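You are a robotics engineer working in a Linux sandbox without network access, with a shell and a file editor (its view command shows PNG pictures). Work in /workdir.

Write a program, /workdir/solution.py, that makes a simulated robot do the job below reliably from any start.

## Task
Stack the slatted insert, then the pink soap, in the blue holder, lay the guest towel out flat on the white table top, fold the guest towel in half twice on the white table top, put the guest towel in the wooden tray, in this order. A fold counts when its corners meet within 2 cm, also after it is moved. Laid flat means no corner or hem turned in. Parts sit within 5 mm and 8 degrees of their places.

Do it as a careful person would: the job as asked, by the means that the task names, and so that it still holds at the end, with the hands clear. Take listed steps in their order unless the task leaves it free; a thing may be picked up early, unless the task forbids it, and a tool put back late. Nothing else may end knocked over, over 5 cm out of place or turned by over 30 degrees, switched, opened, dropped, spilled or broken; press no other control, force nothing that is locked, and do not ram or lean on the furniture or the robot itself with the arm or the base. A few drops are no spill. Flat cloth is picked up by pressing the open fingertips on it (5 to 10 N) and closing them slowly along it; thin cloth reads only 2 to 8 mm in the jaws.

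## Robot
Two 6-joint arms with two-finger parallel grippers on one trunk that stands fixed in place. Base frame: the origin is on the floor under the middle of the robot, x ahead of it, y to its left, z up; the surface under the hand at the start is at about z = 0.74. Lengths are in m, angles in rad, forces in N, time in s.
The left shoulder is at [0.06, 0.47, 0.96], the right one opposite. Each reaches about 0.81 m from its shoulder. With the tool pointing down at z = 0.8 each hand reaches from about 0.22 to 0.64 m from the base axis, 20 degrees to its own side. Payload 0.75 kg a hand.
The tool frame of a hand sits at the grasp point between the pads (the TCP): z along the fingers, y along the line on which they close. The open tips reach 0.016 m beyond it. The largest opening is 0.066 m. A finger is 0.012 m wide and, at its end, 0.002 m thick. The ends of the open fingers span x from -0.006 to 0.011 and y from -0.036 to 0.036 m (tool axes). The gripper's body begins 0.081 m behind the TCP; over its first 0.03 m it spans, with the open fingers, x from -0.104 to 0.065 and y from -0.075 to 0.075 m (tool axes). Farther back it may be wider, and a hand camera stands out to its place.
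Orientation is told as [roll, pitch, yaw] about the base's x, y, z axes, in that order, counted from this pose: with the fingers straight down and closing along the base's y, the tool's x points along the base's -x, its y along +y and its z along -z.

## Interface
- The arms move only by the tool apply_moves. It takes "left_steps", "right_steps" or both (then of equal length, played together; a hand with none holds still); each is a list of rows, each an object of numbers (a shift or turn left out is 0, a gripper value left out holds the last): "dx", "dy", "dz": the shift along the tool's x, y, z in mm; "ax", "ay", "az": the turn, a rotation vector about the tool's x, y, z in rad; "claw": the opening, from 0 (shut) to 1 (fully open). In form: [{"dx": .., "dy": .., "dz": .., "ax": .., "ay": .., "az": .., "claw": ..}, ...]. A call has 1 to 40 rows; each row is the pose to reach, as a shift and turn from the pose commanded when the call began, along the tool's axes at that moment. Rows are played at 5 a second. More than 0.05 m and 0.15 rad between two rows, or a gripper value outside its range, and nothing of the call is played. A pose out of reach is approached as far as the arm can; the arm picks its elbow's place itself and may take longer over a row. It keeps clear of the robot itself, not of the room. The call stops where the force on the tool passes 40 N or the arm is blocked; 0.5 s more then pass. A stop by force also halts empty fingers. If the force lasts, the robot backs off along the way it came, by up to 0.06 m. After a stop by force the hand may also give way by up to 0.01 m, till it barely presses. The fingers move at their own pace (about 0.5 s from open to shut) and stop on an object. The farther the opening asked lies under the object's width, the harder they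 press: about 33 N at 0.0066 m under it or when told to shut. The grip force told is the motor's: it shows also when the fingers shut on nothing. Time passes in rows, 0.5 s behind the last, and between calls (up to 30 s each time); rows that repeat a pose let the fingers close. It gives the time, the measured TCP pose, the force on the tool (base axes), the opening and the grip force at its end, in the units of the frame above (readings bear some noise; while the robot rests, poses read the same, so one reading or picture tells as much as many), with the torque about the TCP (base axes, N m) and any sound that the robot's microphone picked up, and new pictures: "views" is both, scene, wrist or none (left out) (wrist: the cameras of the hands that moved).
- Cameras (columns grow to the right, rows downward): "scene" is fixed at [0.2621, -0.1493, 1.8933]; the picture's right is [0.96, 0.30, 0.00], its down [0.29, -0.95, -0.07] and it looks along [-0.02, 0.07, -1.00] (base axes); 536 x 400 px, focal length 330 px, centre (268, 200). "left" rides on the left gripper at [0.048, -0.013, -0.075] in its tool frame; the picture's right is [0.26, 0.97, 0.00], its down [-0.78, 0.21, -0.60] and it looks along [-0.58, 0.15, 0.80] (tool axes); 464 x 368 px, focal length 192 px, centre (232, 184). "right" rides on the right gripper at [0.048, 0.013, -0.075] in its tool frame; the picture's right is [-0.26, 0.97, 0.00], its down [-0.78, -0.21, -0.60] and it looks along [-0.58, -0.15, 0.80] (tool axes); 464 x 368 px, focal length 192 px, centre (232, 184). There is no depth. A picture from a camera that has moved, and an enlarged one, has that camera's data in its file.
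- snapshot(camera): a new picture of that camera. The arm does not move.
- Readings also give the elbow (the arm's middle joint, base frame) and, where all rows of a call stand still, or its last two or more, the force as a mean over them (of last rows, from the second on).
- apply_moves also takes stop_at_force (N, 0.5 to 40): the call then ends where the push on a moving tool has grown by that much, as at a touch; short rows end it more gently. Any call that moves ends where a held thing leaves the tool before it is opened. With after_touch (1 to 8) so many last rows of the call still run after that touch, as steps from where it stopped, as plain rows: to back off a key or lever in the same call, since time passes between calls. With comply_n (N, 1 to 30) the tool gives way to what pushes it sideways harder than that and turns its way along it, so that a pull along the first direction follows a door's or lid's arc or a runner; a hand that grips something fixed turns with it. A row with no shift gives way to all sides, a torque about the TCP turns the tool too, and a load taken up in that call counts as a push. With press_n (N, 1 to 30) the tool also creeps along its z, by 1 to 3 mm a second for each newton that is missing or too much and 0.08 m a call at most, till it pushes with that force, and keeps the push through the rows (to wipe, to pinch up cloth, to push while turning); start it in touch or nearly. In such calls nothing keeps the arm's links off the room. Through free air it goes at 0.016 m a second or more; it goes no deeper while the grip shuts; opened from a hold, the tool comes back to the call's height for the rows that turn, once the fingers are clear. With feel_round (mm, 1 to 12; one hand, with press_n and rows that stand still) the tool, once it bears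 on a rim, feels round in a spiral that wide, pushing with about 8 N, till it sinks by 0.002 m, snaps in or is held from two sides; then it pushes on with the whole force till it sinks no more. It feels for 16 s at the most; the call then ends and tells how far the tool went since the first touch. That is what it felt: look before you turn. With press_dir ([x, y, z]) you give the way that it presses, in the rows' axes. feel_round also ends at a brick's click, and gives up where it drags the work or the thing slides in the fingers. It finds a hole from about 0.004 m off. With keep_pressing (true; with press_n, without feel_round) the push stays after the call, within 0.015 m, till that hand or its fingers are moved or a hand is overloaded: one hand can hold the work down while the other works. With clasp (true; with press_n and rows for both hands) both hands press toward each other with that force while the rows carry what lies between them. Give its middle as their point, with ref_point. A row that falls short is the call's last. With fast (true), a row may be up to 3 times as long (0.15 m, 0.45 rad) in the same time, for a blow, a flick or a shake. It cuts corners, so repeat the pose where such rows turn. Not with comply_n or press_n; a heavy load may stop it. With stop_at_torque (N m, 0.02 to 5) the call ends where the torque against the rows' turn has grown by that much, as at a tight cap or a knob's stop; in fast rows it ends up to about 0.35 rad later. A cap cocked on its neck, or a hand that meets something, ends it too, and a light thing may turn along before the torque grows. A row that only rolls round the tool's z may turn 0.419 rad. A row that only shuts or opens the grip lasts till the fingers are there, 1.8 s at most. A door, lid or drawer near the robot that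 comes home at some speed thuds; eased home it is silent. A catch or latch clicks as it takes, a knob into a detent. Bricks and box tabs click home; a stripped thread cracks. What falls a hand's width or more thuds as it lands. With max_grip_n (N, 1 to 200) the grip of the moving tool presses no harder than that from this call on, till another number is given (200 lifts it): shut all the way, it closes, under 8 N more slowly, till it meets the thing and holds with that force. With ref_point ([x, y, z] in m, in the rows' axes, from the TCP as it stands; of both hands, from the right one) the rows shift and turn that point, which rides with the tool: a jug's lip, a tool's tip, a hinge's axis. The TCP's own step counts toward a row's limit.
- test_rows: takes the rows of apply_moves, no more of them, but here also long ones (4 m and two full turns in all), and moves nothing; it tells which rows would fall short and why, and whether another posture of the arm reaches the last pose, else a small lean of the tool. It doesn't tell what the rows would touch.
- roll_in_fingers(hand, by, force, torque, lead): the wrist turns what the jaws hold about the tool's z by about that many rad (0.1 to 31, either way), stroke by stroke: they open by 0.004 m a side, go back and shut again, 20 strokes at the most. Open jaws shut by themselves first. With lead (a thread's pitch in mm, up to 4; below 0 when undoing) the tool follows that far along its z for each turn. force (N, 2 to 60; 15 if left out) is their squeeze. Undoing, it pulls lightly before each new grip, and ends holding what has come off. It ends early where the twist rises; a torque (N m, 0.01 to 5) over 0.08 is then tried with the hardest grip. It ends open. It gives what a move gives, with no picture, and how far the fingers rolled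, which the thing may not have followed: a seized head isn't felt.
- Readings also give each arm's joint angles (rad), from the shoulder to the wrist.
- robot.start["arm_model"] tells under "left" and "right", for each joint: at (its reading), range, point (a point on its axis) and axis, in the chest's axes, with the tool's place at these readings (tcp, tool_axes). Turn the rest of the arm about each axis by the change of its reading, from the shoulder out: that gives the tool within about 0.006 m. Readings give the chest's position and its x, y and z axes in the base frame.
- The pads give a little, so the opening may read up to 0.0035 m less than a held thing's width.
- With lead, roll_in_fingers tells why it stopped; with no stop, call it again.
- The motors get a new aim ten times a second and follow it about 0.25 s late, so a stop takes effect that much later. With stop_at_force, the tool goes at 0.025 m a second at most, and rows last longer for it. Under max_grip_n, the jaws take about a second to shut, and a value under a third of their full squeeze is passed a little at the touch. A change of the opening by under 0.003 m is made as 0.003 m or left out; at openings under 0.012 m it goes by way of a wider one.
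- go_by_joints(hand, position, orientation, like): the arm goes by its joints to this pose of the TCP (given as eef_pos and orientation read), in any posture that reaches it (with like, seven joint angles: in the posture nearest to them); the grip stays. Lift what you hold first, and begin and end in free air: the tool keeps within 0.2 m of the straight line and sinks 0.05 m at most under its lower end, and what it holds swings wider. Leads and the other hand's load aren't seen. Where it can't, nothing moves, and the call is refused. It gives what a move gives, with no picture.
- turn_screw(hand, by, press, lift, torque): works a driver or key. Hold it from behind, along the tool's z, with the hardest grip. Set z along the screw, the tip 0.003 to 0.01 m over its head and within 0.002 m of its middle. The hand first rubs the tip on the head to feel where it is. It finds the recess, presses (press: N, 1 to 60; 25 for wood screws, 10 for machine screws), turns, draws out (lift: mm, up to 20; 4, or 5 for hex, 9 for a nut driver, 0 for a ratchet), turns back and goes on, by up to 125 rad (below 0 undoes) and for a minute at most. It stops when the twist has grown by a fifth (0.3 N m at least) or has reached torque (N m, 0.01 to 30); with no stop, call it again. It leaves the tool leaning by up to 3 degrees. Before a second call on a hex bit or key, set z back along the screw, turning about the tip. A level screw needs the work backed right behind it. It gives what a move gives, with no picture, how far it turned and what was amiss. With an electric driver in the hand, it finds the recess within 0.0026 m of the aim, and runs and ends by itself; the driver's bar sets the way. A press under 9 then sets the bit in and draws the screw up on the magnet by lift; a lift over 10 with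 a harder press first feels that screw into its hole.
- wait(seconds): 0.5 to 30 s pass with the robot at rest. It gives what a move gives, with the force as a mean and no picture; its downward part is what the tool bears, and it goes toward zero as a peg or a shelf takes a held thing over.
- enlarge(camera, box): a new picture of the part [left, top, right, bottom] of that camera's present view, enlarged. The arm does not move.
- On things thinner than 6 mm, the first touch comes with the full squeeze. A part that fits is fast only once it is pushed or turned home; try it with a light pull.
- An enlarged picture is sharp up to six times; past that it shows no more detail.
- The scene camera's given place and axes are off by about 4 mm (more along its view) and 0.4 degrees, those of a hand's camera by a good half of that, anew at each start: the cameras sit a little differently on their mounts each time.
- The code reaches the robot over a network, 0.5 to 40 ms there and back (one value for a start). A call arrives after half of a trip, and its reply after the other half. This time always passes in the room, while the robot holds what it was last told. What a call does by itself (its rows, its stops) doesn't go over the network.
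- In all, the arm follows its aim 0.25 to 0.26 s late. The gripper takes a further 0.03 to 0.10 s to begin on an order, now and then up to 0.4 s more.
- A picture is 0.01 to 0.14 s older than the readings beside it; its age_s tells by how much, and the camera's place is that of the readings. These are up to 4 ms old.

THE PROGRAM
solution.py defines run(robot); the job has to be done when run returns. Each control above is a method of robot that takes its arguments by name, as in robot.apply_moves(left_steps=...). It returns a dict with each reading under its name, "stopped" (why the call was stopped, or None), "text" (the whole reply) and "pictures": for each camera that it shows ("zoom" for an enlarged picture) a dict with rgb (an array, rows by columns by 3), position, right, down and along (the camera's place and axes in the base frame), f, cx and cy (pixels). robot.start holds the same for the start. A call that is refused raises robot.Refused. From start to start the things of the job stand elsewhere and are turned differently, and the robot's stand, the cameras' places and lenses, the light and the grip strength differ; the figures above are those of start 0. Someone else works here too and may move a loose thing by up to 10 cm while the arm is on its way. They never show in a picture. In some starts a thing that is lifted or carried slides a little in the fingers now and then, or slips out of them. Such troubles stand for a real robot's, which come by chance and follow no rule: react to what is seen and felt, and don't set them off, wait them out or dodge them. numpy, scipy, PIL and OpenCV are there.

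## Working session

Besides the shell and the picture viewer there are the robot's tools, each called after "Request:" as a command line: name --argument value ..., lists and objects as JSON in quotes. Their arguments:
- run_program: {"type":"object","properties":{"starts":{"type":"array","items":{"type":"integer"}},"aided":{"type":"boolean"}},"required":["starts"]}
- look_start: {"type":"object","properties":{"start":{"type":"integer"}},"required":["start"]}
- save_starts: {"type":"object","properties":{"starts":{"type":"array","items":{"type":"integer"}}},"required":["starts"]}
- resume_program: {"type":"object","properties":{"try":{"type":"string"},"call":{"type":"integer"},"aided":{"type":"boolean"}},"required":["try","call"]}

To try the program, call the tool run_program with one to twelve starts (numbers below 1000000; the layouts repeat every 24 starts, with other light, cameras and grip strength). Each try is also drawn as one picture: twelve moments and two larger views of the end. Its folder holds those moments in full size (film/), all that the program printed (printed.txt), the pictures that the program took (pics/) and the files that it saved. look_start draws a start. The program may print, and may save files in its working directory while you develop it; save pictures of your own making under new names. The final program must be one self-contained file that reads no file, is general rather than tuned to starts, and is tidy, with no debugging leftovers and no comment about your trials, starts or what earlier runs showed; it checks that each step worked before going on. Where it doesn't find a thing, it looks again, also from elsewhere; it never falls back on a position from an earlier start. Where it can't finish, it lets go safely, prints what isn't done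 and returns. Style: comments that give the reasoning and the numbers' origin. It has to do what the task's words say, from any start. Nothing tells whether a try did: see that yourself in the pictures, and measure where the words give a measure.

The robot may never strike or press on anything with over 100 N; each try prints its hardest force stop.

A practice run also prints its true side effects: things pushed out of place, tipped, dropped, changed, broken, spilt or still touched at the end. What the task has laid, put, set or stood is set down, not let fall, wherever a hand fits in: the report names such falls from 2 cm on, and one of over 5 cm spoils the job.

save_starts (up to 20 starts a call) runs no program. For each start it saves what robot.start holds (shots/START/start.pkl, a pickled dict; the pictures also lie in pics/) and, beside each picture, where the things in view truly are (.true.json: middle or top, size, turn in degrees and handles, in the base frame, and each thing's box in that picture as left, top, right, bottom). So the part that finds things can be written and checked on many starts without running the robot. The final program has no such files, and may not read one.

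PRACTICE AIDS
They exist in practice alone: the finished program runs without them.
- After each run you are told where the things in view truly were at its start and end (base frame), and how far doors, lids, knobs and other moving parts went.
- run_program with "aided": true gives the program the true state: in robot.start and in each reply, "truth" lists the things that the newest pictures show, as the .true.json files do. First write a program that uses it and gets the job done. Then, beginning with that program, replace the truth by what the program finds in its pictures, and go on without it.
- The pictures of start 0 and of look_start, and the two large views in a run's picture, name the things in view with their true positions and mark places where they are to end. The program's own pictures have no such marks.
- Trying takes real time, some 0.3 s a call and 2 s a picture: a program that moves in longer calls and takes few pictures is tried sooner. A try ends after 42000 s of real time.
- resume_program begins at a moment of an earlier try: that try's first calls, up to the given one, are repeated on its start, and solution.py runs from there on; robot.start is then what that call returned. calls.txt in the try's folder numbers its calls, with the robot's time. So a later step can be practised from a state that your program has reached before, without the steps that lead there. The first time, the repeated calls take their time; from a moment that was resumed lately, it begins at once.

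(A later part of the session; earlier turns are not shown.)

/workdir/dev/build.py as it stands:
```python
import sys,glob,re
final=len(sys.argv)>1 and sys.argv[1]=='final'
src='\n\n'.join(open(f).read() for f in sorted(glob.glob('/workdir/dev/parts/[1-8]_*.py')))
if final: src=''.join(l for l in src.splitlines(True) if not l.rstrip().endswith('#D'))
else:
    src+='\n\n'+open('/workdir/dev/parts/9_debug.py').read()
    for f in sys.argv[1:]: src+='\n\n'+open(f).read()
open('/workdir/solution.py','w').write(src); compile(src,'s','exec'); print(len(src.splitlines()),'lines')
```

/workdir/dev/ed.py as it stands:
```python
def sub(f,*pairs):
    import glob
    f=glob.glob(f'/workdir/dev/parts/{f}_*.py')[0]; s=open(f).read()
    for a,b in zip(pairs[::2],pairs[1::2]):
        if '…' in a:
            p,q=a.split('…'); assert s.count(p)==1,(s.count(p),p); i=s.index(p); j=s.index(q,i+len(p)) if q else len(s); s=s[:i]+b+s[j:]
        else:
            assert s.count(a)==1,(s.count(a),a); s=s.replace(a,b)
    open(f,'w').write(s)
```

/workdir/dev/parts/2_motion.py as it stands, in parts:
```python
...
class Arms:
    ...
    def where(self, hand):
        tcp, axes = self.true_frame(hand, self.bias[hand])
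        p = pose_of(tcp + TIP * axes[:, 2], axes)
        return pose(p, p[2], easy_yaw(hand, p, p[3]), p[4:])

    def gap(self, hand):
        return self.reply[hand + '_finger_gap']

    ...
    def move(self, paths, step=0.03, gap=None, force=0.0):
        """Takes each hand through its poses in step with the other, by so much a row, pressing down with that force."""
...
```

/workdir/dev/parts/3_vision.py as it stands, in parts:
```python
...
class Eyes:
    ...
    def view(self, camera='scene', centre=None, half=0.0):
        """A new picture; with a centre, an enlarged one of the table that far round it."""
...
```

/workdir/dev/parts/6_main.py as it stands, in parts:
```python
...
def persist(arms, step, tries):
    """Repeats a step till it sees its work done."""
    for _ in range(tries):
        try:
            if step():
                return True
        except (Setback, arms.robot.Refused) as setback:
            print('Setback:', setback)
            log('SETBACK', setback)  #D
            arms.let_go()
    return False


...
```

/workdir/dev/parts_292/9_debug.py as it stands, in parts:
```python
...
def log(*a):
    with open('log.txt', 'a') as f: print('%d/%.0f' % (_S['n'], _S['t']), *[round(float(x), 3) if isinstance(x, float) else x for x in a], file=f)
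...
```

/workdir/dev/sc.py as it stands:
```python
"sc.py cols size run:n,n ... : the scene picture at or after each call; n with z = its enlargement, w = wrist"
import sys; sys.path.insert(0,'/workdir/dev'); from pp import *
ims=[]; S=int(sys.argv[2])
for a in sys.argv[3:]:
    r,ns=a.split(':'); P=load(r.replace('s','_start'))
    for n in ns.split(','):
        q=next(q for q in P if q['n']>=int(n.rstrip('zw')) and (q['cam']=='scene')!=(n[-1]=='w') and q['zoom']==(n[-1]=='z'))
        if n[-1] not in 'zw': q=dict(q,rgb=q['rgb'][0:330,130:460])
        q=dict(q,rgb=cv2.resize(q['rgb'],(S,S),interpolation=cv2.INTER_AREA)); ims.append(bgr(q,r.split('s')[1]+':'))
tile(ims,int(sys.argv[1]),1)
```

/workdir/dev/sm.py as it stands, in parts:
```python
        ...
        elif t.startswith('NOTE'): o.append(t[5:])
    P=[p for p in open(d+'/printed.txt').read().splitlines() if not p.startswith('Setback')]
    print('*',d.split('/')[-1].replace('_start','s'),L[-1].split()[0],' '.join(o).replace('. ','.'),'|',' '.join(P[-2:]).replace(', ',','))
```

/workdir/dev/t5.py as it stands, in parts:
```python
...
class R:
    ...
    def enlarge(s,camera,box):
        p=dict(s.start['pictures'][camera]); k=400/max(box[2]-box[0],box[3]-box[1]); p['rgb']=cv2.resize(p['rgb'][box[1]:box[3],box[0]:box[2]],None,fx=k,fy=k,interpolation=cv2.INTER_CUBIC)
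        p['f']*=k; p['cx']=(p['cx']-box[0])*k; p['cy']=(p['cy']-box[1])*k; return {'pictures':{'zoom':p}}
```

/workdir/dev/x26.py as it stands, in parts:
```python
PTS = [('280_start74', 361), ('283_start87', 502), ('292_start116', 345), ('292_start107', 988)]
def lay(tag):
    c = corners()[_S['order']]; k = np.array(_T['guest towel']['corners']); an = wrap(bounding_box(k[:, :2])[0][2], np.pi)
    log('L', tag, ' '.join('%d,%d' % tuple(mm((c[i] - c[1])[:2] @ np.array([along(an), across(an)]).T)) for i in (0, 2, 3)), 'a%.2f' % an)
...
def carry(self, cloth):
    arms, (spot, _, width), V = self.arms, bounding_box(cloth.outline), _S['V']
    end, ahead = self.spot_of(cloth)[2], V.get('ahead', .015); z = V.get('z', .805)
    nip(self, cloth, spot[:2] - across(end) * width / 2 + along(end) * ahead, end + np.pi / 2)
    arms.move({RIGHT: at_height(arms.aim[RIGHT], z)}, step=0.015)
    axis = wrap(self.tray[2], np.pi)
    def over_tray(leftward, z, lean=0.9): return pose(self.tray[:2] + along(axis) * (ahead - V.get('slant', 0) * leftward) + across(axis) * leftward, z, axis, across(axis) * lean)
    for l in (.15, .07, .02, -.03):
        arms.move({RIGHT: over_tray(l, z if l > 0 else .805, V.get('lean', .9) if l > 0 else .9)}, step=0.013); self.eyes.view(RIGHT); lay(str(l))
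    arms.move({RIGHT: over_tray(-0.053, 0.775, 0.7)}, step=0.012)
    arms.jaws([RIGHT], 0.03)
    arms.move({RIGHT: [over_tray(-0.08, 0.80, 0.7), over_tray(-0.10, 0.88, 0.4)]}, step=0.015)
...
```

Request:
run_program --starts '[120,125,131,138]' --aided true

```text
start 120: the program ran to its end; ended at 1604 s after 1408 calls; force stops 0; side effects: none; picture: runs/305_start120/film.png
truly, at the start (base frame, m): soap holder middle [0.478, 0.13, 0.748], turned -152.0 degrees; slatted insert middle [0.543, 0.295, 0.748], turned 73.0 degrees; guest soap middle [0.577, 0.018, 0.753], turned -148.0 degrees; guest towel middle [0.325, 0.183, 0.761], its own corners [[0.334, 0.283, 0.743], [0.277, 0.161, 0.743], [0.27, 0.124, 0.796], [0.417, 0.272, 0.743]], 27% lying open; white table top top [0.52, -0.12, 0.74], turned -90.0 degrees; towel tray top [0.375, -0.436, 0.746], turned -82.0 degrees
truly, at the end (base frame, m): soap holder middle [0.472, 0.131, 0.748], turned -158.0 degrees; slatted insert middle [0.473, 0.132, 0.754], turned 22.0 degrees; guest soap middle [0.473, 0.131, 0.776], turned -158.0 degrees; guest towel middle [0.377, -0.432, 0.758], its own corners [[0.471, -0.357, 0.758], [0.462, -0.356, 0.762], [0.457, -0.361, 0.769], [0.463, -0.356, 0.749]], 26% lying open; white table top top [0.52, -0.12, 0.74], turned -90.0 degrees; towel tray top [0.375, -0.436, 0.746], turned -82.0 degrees; wooden tray middle [0.375, -0.436, 0.751], turned -82.0 degrees
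back: the pinch did not take the cloth
Setback: the corners do not show
Setback: the corners do not show
Setback: the corners do not show
Setback: the corners do not show
Setback: the corners do not show
Setback: the corners do not show
Setback: the corners do not show
Setback: the corners do not show
Setback: the corners do not show
Setback: the corners do not show
Setback: the corners do not show
Setback: the corners do not show
Setback: the corners do not show
Setback: the corners do not show
Setback: the corners do not show
Setback: the corners do not show
Setback: the corners do not show
Setback: the corners do not show
Setback: the corners do not show
Setback: the corners do not show
Setback: the corners do not show
Setback: the corners do not show
Setback: the corners do not show
Setback: the corners do not show
Setback: the corners do not show
Setback: the corners do not show
Setback: the corners do not show
Setback: the corners do not show
Setback: the corners do not show
Setback: the corners do not show
Setback: the corners do not show
Setback: the corners do not show
Setback: the corners do not show
Setback: the corners do not show
Setback: the corners do not show
Setback: the corners do not show
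Setback: the corners do not show
Setback: the corners do not show
Setback: the corners do not show
Setback: the corners do not show
Setback: the corners do not show
Setback: the corners do not show
Setback: the corners do not show
Setback: the corners do not show
Setback: the corners do not show
Setback: the corners do not show
Setback: the corners do not show
Setback: the corners do not show
Setback: the corners do not show
Setback: the corners do not show
Setback: the corners do not show
Setback: the corners do not show
Setback: the corners do not show
Setback: the corners do not show
Setback: the corners do not show
Setback: the corners do not show
Setback: the corners do not show
Setback: the corners do not show
Setback: the corners do not show
Setback: the corners do not show
Setback: the corners do not show
Setback: the corners do not show
Setback: the corners do not show
Setback: the corners do not show
Setback: the corners do not show
Setback: the corners do not show
Setback: the corners do not show
Setback: the corners do not show
Setback: the corners do not show
Setback: the corners do not show
t1574 insert [1, 0] z0.754 soap [0, 0] z0.776
t1574 insert [1, 0] z0.754 soap [0, 0] z0.776
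Not done: the towel laid out, folded twice and in the tray

start 125: the program ran to its end; ended at 4234 s after 2775 calls; force stops 0; side effects: none; picture: runs/305_start125/film.png
truly, at the start (base frame, m): soap holder middle [0.702, 0.304, 0.748], turned 30.0 degrees; slatted insert middle [0.549, 0.301, 0.748], turned -95.0 degrees; guest soap middle [0.593, 0.037, 0.753], turned -121.0 degrees; guest towel middle [0.312, 0.338, 0.758], its own corners [[0.318, 0.448, 0.743], [0.258, 0.33, 0.743], [0.284, 0.201, 0.743], [0.409, 0.437, 0.744]], 38% lying open; white table top top [0.52, -0.02, 0.74], turned -90.0 degrees; towel tray top [0.496, -0.392, 0.746], turned -65.0 degrees; wooden tray middle [0.496, -0.392, 0.751], turned -65.0 degrees
truly, at the end (base frame, m): soap holder middle [0.747, 0.336, 0.748], turned 36.0 degrees; slatted insert middle [0.747, 0.335, 0.754], turned -144.0 degrees; guest soap middle [0.748, 0.336, 0.776], turned -144.0 degrees; guest towel middle [0.393, 0.004, 0.743], its own corners [[0.532, -0.192, 0.747], [0.534, 0.198, 0.743], [0.26, 0.205, 0.747], [0.261, -0.194, 0.743]], 99% lying open; white table top top [0.52, -0.02, 0.74], turned -90.0 degrees; towel tray top [0.496, -0.392, 0.746], turned -65.0 degrees
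Setback: the move stopped: stopped in row 9 (left hand): the held thing left the tool; the commanded pose is now the measured one
Setback: the jaws did not close on the soap
Setback: the jaws did not take all layers
t4154 insert [1, 17] z0.754 soap [1, 0] z0.776
t4154 insert [1, 17] z0.754 soap [1, 0] z0.776
Setback: no push would bring the holder nearer to where it stood
Not done: the towel laid out, folded twice and in the tray; the holder back where it stood

start 131: the program ran to its end; ended at 1846 s after 1401 calls; force stops 0; side effects: none; picture: runs/305_start131/film.png
truly, at the start (base frame, m): soap holder middle [0.538, 0.247, 0.748], turned 157.0 degrees; slatted insert middle [0.515, 0.117, 0.748], turned -148.0 degrees; guest soap middle [0.501, -0.022, 0.753], turned -138.0 degrees; guest towel middle [0.282, 0.222, 0.76], its own corners [[0.294, 0.313, 0.743], [0.23, 0.199, 0.743], [0.308, 0.1, 0.743], [0.389, 0.308, 0.743]], 31% lying open; white table top top [0.52, -0.12, 0.74], turned -90.0 degrees; towel tray top [0.44, -0.353, 0.746], turned -70.0 degrees; wooden tray middle [0.44, -0.353, 0.751], turned -70.0 degrees
truly, at the end (base frame, m): soap holder middle [0.583, 0.366, 0.748], turned 146.0 degrees; slatted insert middle [0.581, 0.364, 0.754], turned 145.0 degrees; guest soap middle [0.583, 0.368, 0.776], turned 146.0 degrees; guest towel middle [0.496, 0.111, 0.746], its own corners [[0.373, 0.288, 0.743], [0.685, 0.039, 0.743], [0.692, 0.035, 0.747], [0.4, 0.287, 0.743]], 52% lying open; white table top top [0.52, -0.12, 0.74], turned -90.0 degrees; towel tray top [0.44, -0.353, 0.746], turned -70.0 degrees
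ck: the move stopped: out of reach
Setback: the move stopped: out of reach
Setback: the move stopped: out of reach
Setback: the move stopped: out of reach
Setback: the move stopped: out of reach
Setback: the move stopped: out of reach
Setback: the move stopped: out of reach
Setback: the move stopped: out of reach
Setback: the move stopped: out of reach
Setback: the move stopped: out of reach
Setback: the move stopped: out of reach
Setback: the move stopped: out of reach
Setback: the move stopped: out of reach
Setback: the move stopped: out of reach
Setback: the move stopped: out of reach
Setback: the move stopped: out of reach
Setback: the move stopped: out of reach
Setback: the move stopped: out of reach
Setback: the move stopped: out of reach
Setback: the move stopped: out of reach
Setback: the move stopped: out of reach
Setback: the move stopped: out of reach
Setback: the move stopped: out of reach
Setback: the move stopped: out of reach
Setback: the move stopped: out of reach
Setback: the move stopped: out of reach
Setback: the move stopped: out of reach
Setback: the move stopped: out of reach
Setback: the move stopped: out of reach
Setback: the move stopped: out of reach
Setback: the move stopped: out of reach
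Setback: the move stopped: out of reach
Setback: the move stopped: out of reach
Setback: the move stopped: out of reach
Setback: the move stopped: out of reach
Setback: the move stopped: out of reach
Setback: the move stopped: out of reach
Setback: the move stopped: out of reach
Setback: the move stopped: out of reach
Setback: the move stopped: out of reach
Setback: the move stopped: out of reach
Setback: the move stopped: out of reach
Setback: the move stopped: out of reach
Setback: the move stopped: out of reach
Setback: the move stopped: out of reach
Setback: the move stopped: out of reach
Setback: the move stopped: out of reach
Setback: the move stopped: out of reach
Setback: the move stopped: out of reach
Setback: the move stopped: out of reach
Setback: the move stopped: out of reach
Setback: the move stopped: out of reach
Setback: the move stopped: out of reach
Setback: the move stopped: out of reach
t1838 insert [3, 17] z0.754 soap [2, 0] z0.776
t1838 insert [3, 17] z0.754 soap [2, 0] z0.776
Setback: the move stopped: out of reach
Setback: the move stopped: out of reach
Setback: the move stopped: out of reach
Setback: the move stopped: out of reach
Not done: the towel laid out, folded twice and in the tray; the holder back where it stood

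start 138: the program ran to its end; ended at 1693 s after 1226 calls; force stops 0; side effects: guest towel on the floor; picture: runs/305_start138/film.png
truly, at the start (base frame, m): soap holder middle [0.678, 0.416, 0.748], turned -29.0 degrees; slatted insert middle [0.546, 0.459, 0.748], turned -128.0 degrees; guest soap middle [0.574, 0.293, 0.753], turned -2.0 degrees; guest towel middle [0.373, 0.266, 0.761], its own corners [[0.387, 0.364, 0.743], [0.324, 0.246, 0.743], [0.308, 0.224, 0.784], [0.485, 0.346, 0.743]], 26% lying open; white table top top [0.62, -0.02, 0.74], turned -90.0 degrees; towel tray top [0.536, -0.34, 0.746], turned -99.0 degrees; wooden tray middle [0.536, -0.34, 0.751], turned -99.0 degrees
truly, at the end (base frame, m): soap holder middle [0.677, 0.412, 0.748], turned -18.0 degrees; slatted insert middle [0.679, 0.413, 0.754], turned 161.0 degrees; guest soap middle [0.675, 0.413, 0.776], turned -19.0 degrees; guest towel middle [0.228, 0.368, 0.016], its own corners [[0.316, 0.272, 0.014], [0.329, 0.457, 0.003], [0.272, 0.296, 0.003], [0.202, 0.281, 0.005]], 34% lying open; white table top top [0.62, -0.02, 0.74], turned -90.0 degrees; towel tray top [0.533, -0.347, 0.746], turned -97.0 degrees
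 was
Setback: the towel is not where it was
Setback: the towel is not where it was
Setback: the towel is not where it was
Setback: the towel is not where it was
Setback: the towel is not where it was
Setback: the towel is not where it was
Setback: the towel is not where it was
Setback: the towel is not where it was
Setback: the towel is not where it was
Setback: the towel is not where it was
Setback: the towel is not where it was
Setback: the towel is not where it was
Setback: the towel is not where it was
Setback: the towel is not where it was
Setback: the towel is not where it was
Setback: the towel is not where it was
Setback: the towel is not where it was
Setback: the towel is not where it was
Setback: the towel is not where it was
Setback: the towel is not where it was
Setback: the towel is not where it was
Setback: the towel is not where it was
Setback: the towel is not where it was
Setback: the towel is not where it was
Setback: the towel is not where it was
Setback: the towel is not where it was
Setback: the towel is not where it was
Setback: the towel is not where it was
Setback: the towel is not where it was
Setback: the towel is not where it was
Setback: the towel is not where it was
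Setback: the towel is not where it was
Setback: the towel is not where it was
Setback: the towel is not where it was
Setback: the towel is not where it was
Setback: the towel is not where it was
Setback: the towel is not where it was
Setback: the towel is not where it was
Setback: the towel is not where it was
Setback: the towel is not where it was
Setback: the towel is not where it was
Setback: the towel is not where it was
Setback: the towel is not where it was
Setback: the towel is not where it was
Setback: the towel is not where it was
Setback: the towel is not where it was
Setback: the towel is not where it was
Setback: the towel is not where it was
Setback: the towel is not where it was
Setback: the towel is not where it was
Setback: the towel is not where it was
Setback: the towel is not where it was
Setback: the towel is not where it was
Setback: the towel is not where it was
Setback: the towel is not where it was
Setback: the towel is not where it was
Setback: the towel is not where it was
Setback: the towel is not where it was
Setback: the towel is not where it was
Setback: the towel is not where it was
t1664 insert [2, 17] z0.754 soap [1, 17] z0.776
t1664 insert [2, 17] z0.754 soap [1, 17] z0.776
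Not done: the towel laid out, folded twice and in the tray
```

```bash
cd /workdir; cat >> dev/sm.py <<'E'
E
python3 - <<'E'
s=open('/workdir/dev/sm.py').read()
s=s.replace("    P=[p for p","""    oo=[]
    for x in o:
        k=x.split(':',1)[-1]
        if k not in ('.','D') and (k[0]=='!' or k in('reach','anch') or k[0]=='Q') and [y.split(':',1)[-1] for y in oo[-14:]].count(k)>=3: continue
        if x=='.' and oo[-1:]==['.']: oo[-1]='..'; continue
        if x=='.' and oo and set(oo[-1])=={'.'}: oo[-1]+='.'; continue
        oo.append(x)
    o=oo
    P=[p for p""")
open('/workdir/dev/sm.py','w').write(s)
import sys; sys.path.insert(0,'/workdir/dev')
from ed import sub
sub(6,"            print('Setback:', setback)\n","")
E
python3 dev/sm.py 305; python3 dev/f2.py 305 | cut -c1-170
```

```text
* 305s120 1405/1601 ci ch ci ss cs 114:!row 4 (left hand): held thing left tool; com cs .D .D ..266:!pinch did not take cloth ...319:F1(-5,-6)(0,-12) .g48/108z781 .370:Q11 M13/15 .389:Q11 ns10.2 n9.6 .433:Q27 REDO .D .D ...565:F1(9,-6)(17,-17) .g66/123z780 .612:Q13 M14/14 .631:Q13 ns9.0 n8.4 .677:Q14 .694:Q15 699:!corners do not show .704:Q15 709:!corners do not show .714:Q15 719:!corners do not show ...................................................................push | t1574 insert [1,0] z0.754 soap [0,0] z0.776 Not done: the towel laid out,folded twice and in the tray
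* 305s125 2769/4227 sh ci ss cs 92:!row 9 (left hand): held thing left tool; com cs 108:!jaws did not close on soap cs .D .D .....313:F1(-3,-7)(0,-9) .g50/115z784 .367:Q17 M17/24 REDO D .D ....524:F1(-2,-4)(9,-12) .g55/80z793 .567:Q20 M20/21 REDO D .D .D ...721:F1(12,0)(18,-19) .g65/77z782 .769:Q26 M? REDO D .D ...904:F1(22,12)(0,-5) .g50/83z778 .952:Q28 M? REDO D .D .D .D .D ...1151:F1(1,-3)(15,-20) .g65/77z784 .1201:Q16 M15/14 .1220:Q16 ns5.3 ns4.7 ns5.0 1276:!jaws did not take all layers .1283:Q13 M14/13 .1302:Q13 ns4.5 ns6.7 ns8.0 n7.5 .1366:Q34 REDO .D .D .D .D .D ...1611:F1(12,3)(15,-20) .g57/107z780 .1663:Q31 M? REDO D .D .D .D .D .D .D .D .D .D .D .D .D .D .D .D ...2090:F1(11,2)(12,-12) .g47/95z781 .2143:Q16 M? REDO D .D ...2277:F1(4,-2)(6,-14) .g50/103z779 .2329:Q17 M16/20 REDO D .D .D .D ...2550:F1(-6,-7)(19,-22) .g63/75z779 .2597:Q23 M21/20 REDO D .D .D .D .push push push 2769:!no push would bring holder nearer to where i | t4154 insert [1,17] z0.754 soap [1,0] z0.776 Not done: the towel laid out,folded twice and in the tray; the holder back where it stood
* 305s131 1401/1846 ch ci ss cs .D .D ...246:F1(-3,-10)(16,-17) 255:reach 255:!move stopped: out of reach 261:anch 262:anch .g65/99z791 .297:Q12 M11/16 .316:Q12 .334:Q12 ns8.5 n7.8 .382:Q26 REDO .D .D ..496:F1(-1,-5)(-2,-11) 505:reach 505:!move stopped: out of reach 511:anch 512:anch .g54/82z785 .546:Q20 M22/25 REDO D .D ...679:F1(13,5)(20,-23) 688:reach 688:!move stopped: out of reach 694:anch 695:anch .706:reach 706:!move stopped: out of reach 712:anch .724:reach 724:!move stopped: out of reach ............................... | t1838 insert [3,17] z0.754 soap [2,0] z0.776 Not done: the towel laid out,folded twice and in the tray; the holder back where it stood
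* 305s138 1224/1690 ci sh ci ci 97:anch cs .D .D ....281:F1(12,3)(21,-18) .g57/67z783 .328:Q33 M? REDO D .D .D .D .D D ...539:F1(-11,-11)(11,-19) .g65/84z790 .585:Q14 M14/18 .604:Q14 ns10.8 n9.7 .651:Q38 REDO .D .D .D .D .748:!towel is not where it was .755:!towel is not where it was .762:!towel is not where it was ................................................................push | t1664 insert [2,17] z0.754 soap [1,17] z0.776 Not done: the towel laid out,folded twice and in the tray
305s120:370 F1(-5,-6)(0,-12) g48/108 len197@-51 203x142 | -6,6 0,1 -11,1 Q11 | -6,6 0,1 -11,1 Q11 n n | -12,24 -1,-1 -14,4 Q27
305s120:612 F1(9,-6)(17,-17) g66/123 len196@-45 202x143 | -7,-8 -10,4 -9,-9 Q13 | -7,-8 -10,4 -9,-9 Q13 n n | -8,3 -9,3 -14,-1 Q14 | -8,2 -9,2 -14,-2 Q15 | -8,2 -9,2 -14,
305s125:367 F1(-3,-7)(0,-9) g50/115 len199@-42 205x143 | -6,3 7,-9 -4,-8 Q17
305s125:567 F1(-2,-4)(9,-12) g55/80 len197@-76 199x147 | -5,2 -11,-2 -20,-2 Q20
305s125:769 F1(12,0)(18,-19) g65/77 len196@-65 201x148 | -5,-10 -19,12 -19,4 Q26
305s125:952 F1(22,12)(0,-5) g50/83 len195@-76 199x147 | 8,-21 5,-3 -9,1 Q28
305s125:1201 F1(1,-3)(15,-20) g65/77 len195@-63 201x146 | -5,-1 -1,5 -10,-8 Q16 | -5,-1 -1,5 -10,-8 Q16 n n n | -4,0 -3,4 -10,-7 Q13 | -4,0 -3,4 -10,-7 Q13 n n n n | -12,
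305s125:1663 F1(12,3)(15,-20) g57/107 len198@-41 202x151 | -1,-13 -19,11 -25,-3 Q31
305s125:2143 F1(11,2)(12,-12) g47/95 len196@-57 202x145 | 0,-12 3,1 -12,-1 Q16
305s125:2329 F1(4,-2)(6,-14) g50/103 len195@-54 207x143 | -3,-4 7,-5 -9,1 Q17
305s125:2597 F1(-6,-7)(19,-22) g63/75 len196@-61 200x149 | -8,5 -20,12 -20,3 Q23
305s131:297 F1(-3,-10)(16,-17) g65/99 len196@-56 203x140 | -9,3 3,2 -5,0 Q12 | -9,3 3,2 -5,0 Q12 | -10,4 2,3 -6,1 Q12 n n | -13,19 4,-1 -5,-1 Q26
305s131:546 F1(-1,-5)(-2,-11) g54/82 len195@-55 211x141 | -6,3 11,0 -9,4 Q20
305s138:328 F1(12,3)(21,-18) g57/67 len213@-39 210x146 | 1,-13 -22,0 -29,-15 Q33
305s138:585 F1(-11,-11)(11,-19) g65/84 len196@-60 199x142 | -10,10 -12,6 -10,-2 Q14 | -10,10 -12,6 -10,-2 Q14 n n | -15,35 -7,3 -10,1 Q38
```

```bash
cd /workdir
python3 - <<'E'
s=open('/workdir/dev/x26.py').read()
a=s.index("    for l in (.15, .07"); b=s.index("    arms.move({RIGHT: over_tray(-0.053")
s=s[:a]+'''    for l, k in ((.14, .6), (.09, 1), (.03, 1), (-.03, 1)):
        arms.move({RIGHT: over_tray(l, z, .9 + (V['lean'] - .9) * k)}, step=0.013); self.eyes.view(RIGHT); lay('%s g%.1f ln%.2f' % (l, arms.gap(RIGHT) * 1000, arms.where(RIGHT)[5]))
    self.arms.robot.enlarge(camera=RIGHT, box=[100, 40, 330, 270])
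'''+s[b:]
s=s[:s.index("VS = ")]+"VS = [dict(path=[(0, .014, 0)], up=0, lean=-.3, z=.81)]\n"
s=s.replace("('292_start107', 988)]","('292_start107', 988), ('305_start120', 388), ('305_start131', 333), ('305_start138', 603)]")
open('/workdir/dev/x27.py','w').write(s)
E
python3 dev/build.py dev/x27.py; echo 0 > dev/counter; cat dev/cz.py
```

```text
1663 lines
"cz.py n cols size : right-hand enlargements and the last scene enlargement of the last n runs, and their L lines"
import sys,os; sys.path.insert(0,'/workdir/dev'); from pp import *
ims=[]; S=int(sys.argv[3])
for r in sorted(os.listdir('/workdir/runs'))[-int(sys.argv[1]):]:
    P=[q for q in load(r) if q['zoom']]
    ims+=[cv2.resize(bgr(q,r[:3]+' '),(S,S),interpolation=cv2.INTER_AREA) for q in [q for q in P if q['cam']!='scene']+P[-1:]]
    print(r,' | '.join(l.split(' ',1)[1].strip().replace('L ','').replace(', ',',') for l in open(f'/workdir/runs/{r}/log.txt') if any(k in l for k in(' L ','VAR','creep','!!'))))
tile(ims,int(sys.argv[2]),1)
```

Request:
resume_program --try "280_start74" --call 361 --aided true

```text
start 74: the program ran to its end; ended at 543 s after 47 calls; force stops 0; side effects: none; picture: runs/306_start74/film.png
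truly, at the start (base frame, m): soap holder middle [0.513, -0.071, 0.748], turned -22.0 degrees; slatted insert middle [0.435, 0.377, 0.748], turned 62.0 degrees; guest soap middle [0.695, 0.188, 0.753], turned 84.0 degrees; guest towel middle [0.274, 0.198, 0.761], its own corners [[0.251, 0.295, 0.743], [0.238, 0.162, 0.743], [0.233, 0.136, 0.788], [0.341, 0.313, 0.743]], 26% lying open; white table top top [0.52, -0.12, 0.74], turned -90.0 degrees; towel tray top [0.482, -0.442, 0.746], turned -84.0 degrees
truly, at the end (base frame, m): soap holder middle [0.561, 0.316, 0.748], turned -44.0 degrees; slatted insert middle [0.561, 0.315, 0.754], turned 137.0 degrees; guest soap middle [0.56, 0.317, 0.776], turned 136.0 degrees; guest towel middle [0.483, -0.448, 0.759], its own corners [[0.586, -0.385, 0.76], [0.575, -0.388, 0.753], [0.569, -0.379, 0.75], [0.574, -0.384, 0.772]], 27% lying open; white table top top [0.52, -0.12, 0.74], turned -90.0 degrees; towel tray top [0.482, -0.442, 0.746], turned -84.0 degrees
```

```bash
cd /workdir; grep -h " L \|!!\|REL" $(ls -d runs/* | tail -1)/log.txt
```

```text
365/498 L 0 -4,2 9,3 1,0 a-0.05
385/517 L in f5.5 -4,2 9,3 1,1 a-0.05
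391/521 L shut8.8 -4,2 9,1 -2,-1 a-0.08
394/527 L 0.14 g8.2 ln0.18 -4,2 10,1 -1,0 a0.09
396/528 L 0.09 g8.2 ln-0.30 -4,3 9,2 -1,1 a0.00
398/530 L 0.03 g8.2 ln-0.29 -6,6 11,0 1,-1 a-0.11
400/532 L -0.03 g8.2 ln-0.30 -6,10 11,3 0,5 a-0.08
408/543 L end -6,9 11,3 -1,4 a-0.02
408/543   REL 2 [569, -379, 750] [[6, -9, 3], [17, -6, 10], [5, -5, 22]] max 18
```

```bash
cd /workdir; sed -i '$d' dev/x27.py; echo "VS = [dict(path=[(0, .008, 0)], up=0, lean=0.0, z=.81), dict(path=[(0, .022, 0)], up=0, lean=-.3, z=.82)]" >> dev/x27.py; python3 dev/build.py dev/x27.py; echo 0 > dev/counter
cat > dev/ll.sh <<'E'
cd /workdir; for r in $(ls -d runs/* | tail -$1); do echo $r $(grep -h " L \|!!\|VAR\|SETBACK" $r/log.txt | cut -d' ' -f2- | sed 's/^L //; s/, /,/g' | tr '\n' '|') $(grep -h REL $r/log.txt | tail -1 | awk '{print "Q"$NF}'); done; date
E
chmod +x dev/ll.sh
```

```text
1663 lines
```

Request:
resume_program --try "280_start74" --call 361 --aided true

```text
start 74: the program ran to its end; ended at 538 s after 42 calls; force stops 0; side effects: none; picture: runs/307_start74/film.png
truly, at the start (base frame, m): soap holder middle [0.513, -0.071, 0.748], turned -22.0 degrees; slatted insert middle [0.435, 0.377, 0.748], turned 62.0 degrees; guest soap middle [0.695, 0.188, 0.753], turned 84.0 degrees; guest towel middle [0.274, 0.198, 0.761], its own corners [[0.251, 0.295, 0.743], [0.238, 0.162, 0.743], [0.233, 0.136, 0.788], [0.341, 0.313, 0.743]], 26% lying open; white table top top [0.52, -0.12, 0.74], turned -90.0 degrees; towel tray top [0.482, -0.442, 0.746], turned -84.0 degrees
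truly, at the end (base frame, m): soap holder middle [0.561, 0.316, 0.748], turned -44.0 degrees; slatted insert middle [0.561, 0.315, 0.754], turned 137.0 degrees; guest soap middle [0.56, 0.317, 0.776], turned 136.0 degrees; guest towel middle [0.48, -0.443, 0.759], its own corners [[0.58, -0.374, 0.758], [0.569, -0.378, 0.753], [0.563, -0.368, 0.75], [0.567, -0.37, 0.772]], 26% lying open; white table top top [0.52, -0.12, 0.74], turned -90.0 degrees; towel tray top [0.482, -0.442, 0.746], turned -84.0 degrees
```

Request:
resume_program --try "280_start74" --call 361 --aided true

```text
start 74: the program ran to its end; ended at 543 s after 47 calls; force stops 0; side effects: none; picture: runs/308_start74/film.png
truly, at the start (base frame, m): soap holder middle [0.513, -0.071, 0.748], turned -22.0 degrees; slatted insert middle [0.435, 0.377, 0.748], turned 62.0 degrees; guest soap middle [0.695, 0.188, 0.753], turned 84.0 degrees; guest towel middle [0.274, 0.198, 0.761], its own corners [[0.251, 0.295, 0.743], [0.238, 0.162, 0.743], [0.233, 0.136, 0.788], [0.341, 0.313, 0.743]], 26% lying open; white table top top [0.52, -0.12, 0.74], turned -90.0 degrees; towel tray top [0.482, -0.442, 0.746], turned -84.0 degrees
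truly, at the end (base frame, m): soap holder middle [0.561, 0.316, 0.748], turned -44.0 degrees; slatted insert middle [0.561, 0.315, 0.754], turned 137.0 degrees; guest soap middle [0.56, 0.317, 0.776], turned 136.0 degrees; guest towel middle [0.479, -0.467, 0.762], its own corners [[0.585, -0.411, 0.758], [0.572, -0.414, 0.751], [0.566, -0.409, 0.749], [0.574, -0.404, 0.771]], 25% lying open; white table top top [0.52, -0.12, 0.74], turned -90.0 degrees; towel tray top [0.482, -0.442, 0.746], turned -84.0 degrees
```

```bash
cd /workdir; dev/ll.sh 2; python3 dev/cz.py 3 4 330 >/dev/null
```

```text
runs/307_start74 VAR {'path': [(0,0.008,0)],'up': 0,'lean': 0.0,'z': 0.81}|0 -4,2 9,3 1,0 a-0.05|in f10.2 -4,2 9,3 1,0 a-0.05|shut9.2 -5,2 9,2 -1,0 a-0.07|0.14 g7.8 ln0.36 -4,2 10,1 0,3 a0.07|0.09 g7.5 ln0.01 -4,2 10,0 0,2 a0.19|0.03 g7.5 ln0.00 -3,10 11,4 2,9 a0.18|-0.03 g7.5 ln-0.00 -6,11 11,3 -1,10 a0.00|end -6,10 11,4 -2,8 a0.04| Q18
runs/308_start74 VAR {'path': [(0,0.022,0)],'up': 0,'lean': -0.3,'z': 0.82}|0 -4,2 9,3 1,0 a-0.05|in f10.7 -4,2 9,3 1,1 a-0.05|shut15.0 -4,2 10,3 0,1 a-0.09|0.14 g13.9 ln0.18 -4,2 10,3 2,5 a-0.07|0.09 g13.6 ln-0.29 -4,2 10,3 1,6 a-0.02|0.03 g13.6 ln-0.30 -7,5 12,5 5,6 a-0.30|-0.03 g13.6 ln-0.29 -7,6 12,4 3,9 a-0.15|end -6,5 13,4 1,10 a-0.07| Q19
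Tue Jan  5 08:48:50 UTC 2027
```

View /workdir/m1.png

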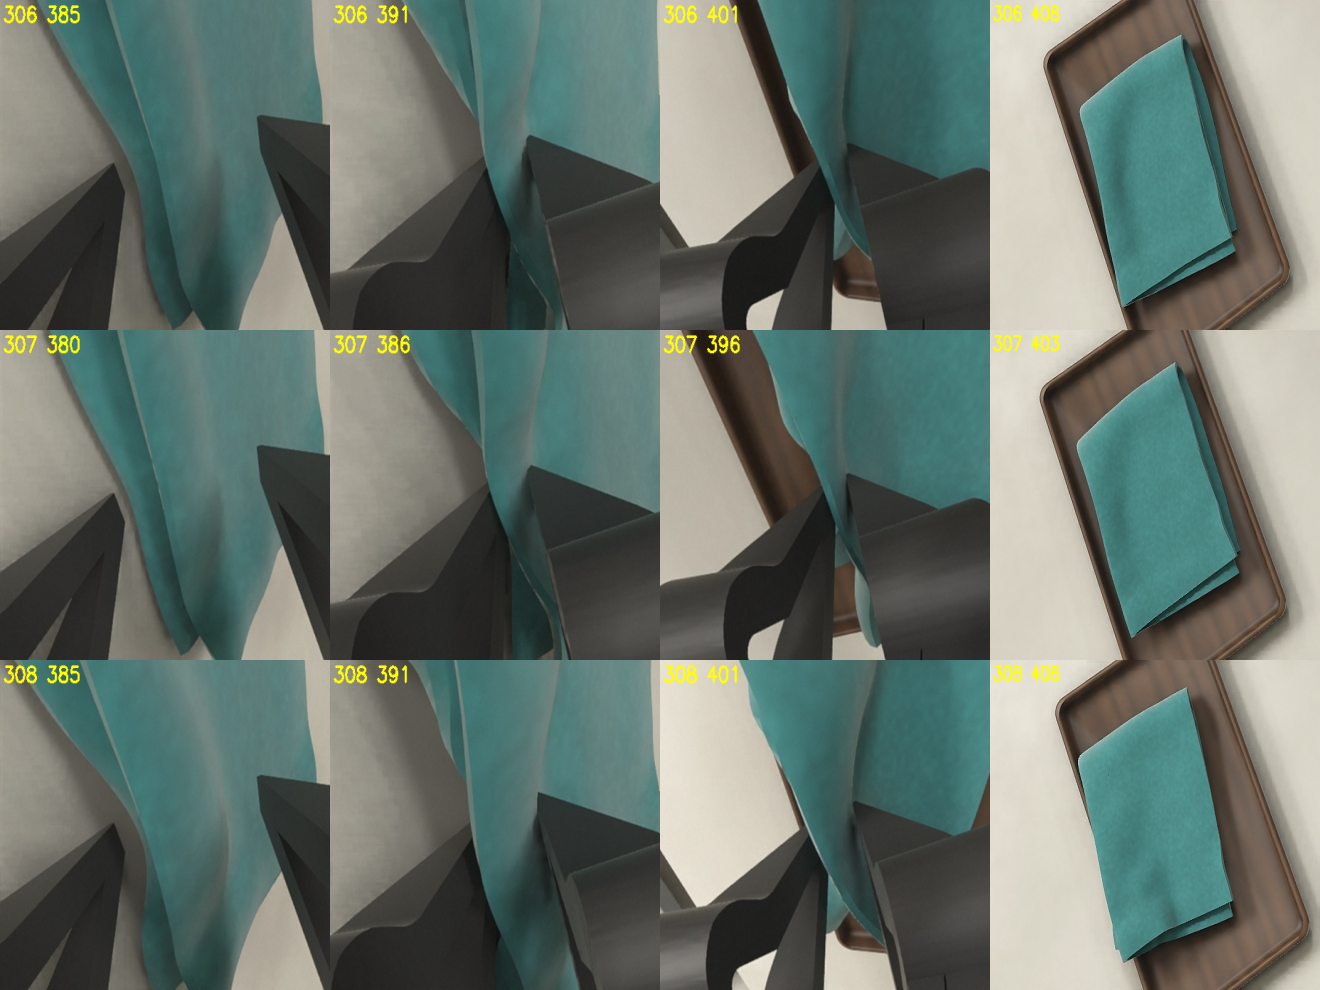

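```bash
cd /workdir; grep -E "^(6[89][0-9]|7[0-4][0-9])/" runs/305_start138/log.txt | cut -c1-200 | tail -32; echo; grep -E "^(25[0-9]|26[0-2]|68[0-9]|69[0-9]|70[0-9]|71[0-9]|140[0-9])/" runs/305_start131/log.txt | cut -c1-250 | grep -v "tie\|bear\|sides\|size"; python3 dev/sc.py 4 330 305s120:697w,698w 305s138:690,715,740,742 305s131:679,696
```

```text
680/969 cloth 0.24 [386, 359, 704] [218, 157] TRUE 0.23 [[389, 258, 760], [343, 286, 743], [345, 248, 757], [370, 253, 753]]
680/969   span (190, [350, 254], 1878)
687/977 cloth 0.264 [380, 361, 788] [214, 159] TRUE 0.28 [[390, 259, 759], [343, 286, 743], [346, 248, 756], [372, 254, 753]]
687/977   sides [206, 155, 199, 133] [2, 10, 20, 5]
689/984   tie l True [2, -1, -1, 9, 0, -5] rest [1, 1] 56
692/987   bear 2.0 [751] [10.0]
693/988   pinch ('l', [352, 270, 740, 1476, 0, 0], [1, 0, 11], 5.9)
695/992   gaps [59]
699/1006 cloth 0.297 [382, 300, 904] [278, 189] TRUE 0.3 [[248, 289, 745], [411, 293, 743], [380, 453, 798], [379, 446, 789]]
699/1006   span (297, [353, 146], 1711)
706/1014 cloth 0.31 [388, 306, 899] [294, 189] TRUE 0.32 [[248, 289, 745], [410, 292, 743], [405, 465, 755], [382, 450, 762]]
706/1014   sides [188, 125, 262, 274] [4, 27, 11, 23]
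708/1021   tie l True [-1, 0, 0, -2, -1, 0] rest [0, 1] 40
712/1025   bear 2.0 [745] [9.0]
713/1026   pinch ('l', [356, 161, 740, 1363, 0, 0], [-1, 1, 5], 5.1)
715/1030   gaps [54]
719/1044 cloth 0.345 [368, 306, 1067] [307, 177] TRUE 0.34 [[413, 344, 743], [357, 315, 748], [382, 154, 745], [340, 140, 749]]
719/1044   span (300, [345, 143], 1640)
726/1052 cloth 0.359 [368, 307, 1066] [311, 178] TRUE 0.36 [[413, 344, 743], [357, 315, 747], [382, 154, 745], [340, 139, 749]]
726/1052   sides [284, 162, 256, 168] [35, 4, 31, 27]
728/1059   tie l True [1, 1, -2, 1, 0, 2] rest [0, 1] 54
732/1063   bear 2.0 [745] [8.4]
733/1064   pinch ('l', [346, 157, 740, 1547, 0, 0], [0, 2, 6], 5.3)
735/1068   gaps [22]
739/1083 cloth 0.146 [299, 403, 997] [212, 122] TRUE 0.17 [[282, 315, 743], [273, 495, 463], [318, 303, 552], [382, 439, 801]]
739/1083   span (189, [261, 301], 207)
746/1091 cloth 0.094 [223, 151, -1565] [154, 81] TRUE 0.34 [[316, 272, 14], [329, 457, 3], [272, 296, 3], [202, 281, 5]]
746/1091   sides [114, 83, 159, 103] [4, 9, 1, 18]
748/1095 SETBACK the towel is not where it was

255/356   !! left None ['row 34 (row 34: joint 6 at its end (1 is at the shoulder); short by 0.004 m and 0.122 rad)'] [ 0.359  0.     0.75   0.2    0.186 -0.235] [ 0.358  0.006  0.751  0.167  0.184 -0.23 ]
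255/356   !! right False ['row 34 (row 34: joint 6 at its end (1 is at the shoulder); short by 0.004 m and 0.122 rad)'] [0.611 0.    0.75  1.4   0.497 0.627] [ 0.607 -0.008  0.76   1.299  0.76   0.858]
255/356 SETBACK the move stopped: out of reach
261/367   reanchor left [0, 3, 4, -6, 3, -14]
262/368   reanchor right [5, -1, 21, 2, -4, -23]
688/967   !! left None ['row 32 (row 32: joint 6 at its end (1 is at the shoulder); short by 0.002 m and 0.087 rad)'] [ 0.359  0.     0.752  0.2    0.186 -0.235] [ 0.358  0.016  0.754  0.107  0.189 -0.231]
688/967   !! right False ['row 32 (row 32: joint 6 at its end (1 is at the shoulder); short by 0.002 m and 0.087 rad)'] [0.611 0.    0.753 1.4   0.497 0.627] [ 0.598 -0.015  0.757  1.235  0.751  0.829]
688/967 SETBACK the move stopped: out of reach
694/978   reanchor left [2, 3, 2, -7, 12, -11]
695/978   reanchor right [6, 0, 20, 0, -1, -27]
697/978 cloth 0.48 [479, 11, -123] [396, 147] TRUE 0.5 [[286, 91, 743], [681, 43, 744], [679, 59, 757], [315, 106, 743]]
706/991   !! left None ['row 7 (row 7: joint 6 at its end (1 is at the shoulder); short by 0.002 m and 0.087 rad)'] [ 0.359  0.     0.752  0.2    0.186 -0.235] [ 0.361  0.024  0.752  0.108  0.184 -0.227]
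706/991   !! right out of reach ['row 7 (row 7: joint 6 at its end (1 is at the shoulder); short by 0.002 m and 0.087 rad)'] [0.611 0.    0.757 1.4   0.497 0.627] [ 0.596 -0.008  0.753  1.239  0.743  0.827]
706/991 SETBACK the move stopped: out of reach
712/1001   reanchor left [0, 3, 4, -3, 3, -12]
713/1002   reanchor right [1, 1, 14, 0, -5, -18]
715/1002 cloth 0.479 [474, 17, -141] [394, 147] TRUE 0.5 [[283, 101, 743], [676, 46, 743], [674, 62, 753], [312, 115, 743]]
1400/1845   !! left None ['row 2 (row 2: joint 4 at its end (1 is at the shoulder); short by 0.002 m and 0.07 rad)'] [ 0.07  0.23  0.97 -1.2   0.    0.  ] [ 0.073  0.167  0.969 -1.207  0.002 -0.006]
1400/1845   !! right out of reach ['row 2 (row 2: joint 4 at its end (1 is at the shoulder); short by 0.002 m and 0.07 rad)'] [ 0.07 -0.23  0.97  1.2   0.    0.  ] [ 0.077 -0.17   0.971  1.206  0.118  0.006]
1401/1846   !! left None ['row 2 (row 2: joint 4 at its end (1 is at the shoulder); short by 0.002 m and 0.07 rad)'] [ 0.07  0.23  0.97 -1.2   0.    0.  ] [ 0.073  0.169  0.97  -1.193  0.001 -0.001]
1401/1846   !! right out of reach ['row 2 (row 2: joint 4 at its end (1 is at the shoulder); short by 0.002 m and 0.07 rad)'] [ 0.07 -0.23  0.97  1.2   0.    0.  ] [ 0.077 -0.17   0.971  1.206  0.118  0.006]
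```

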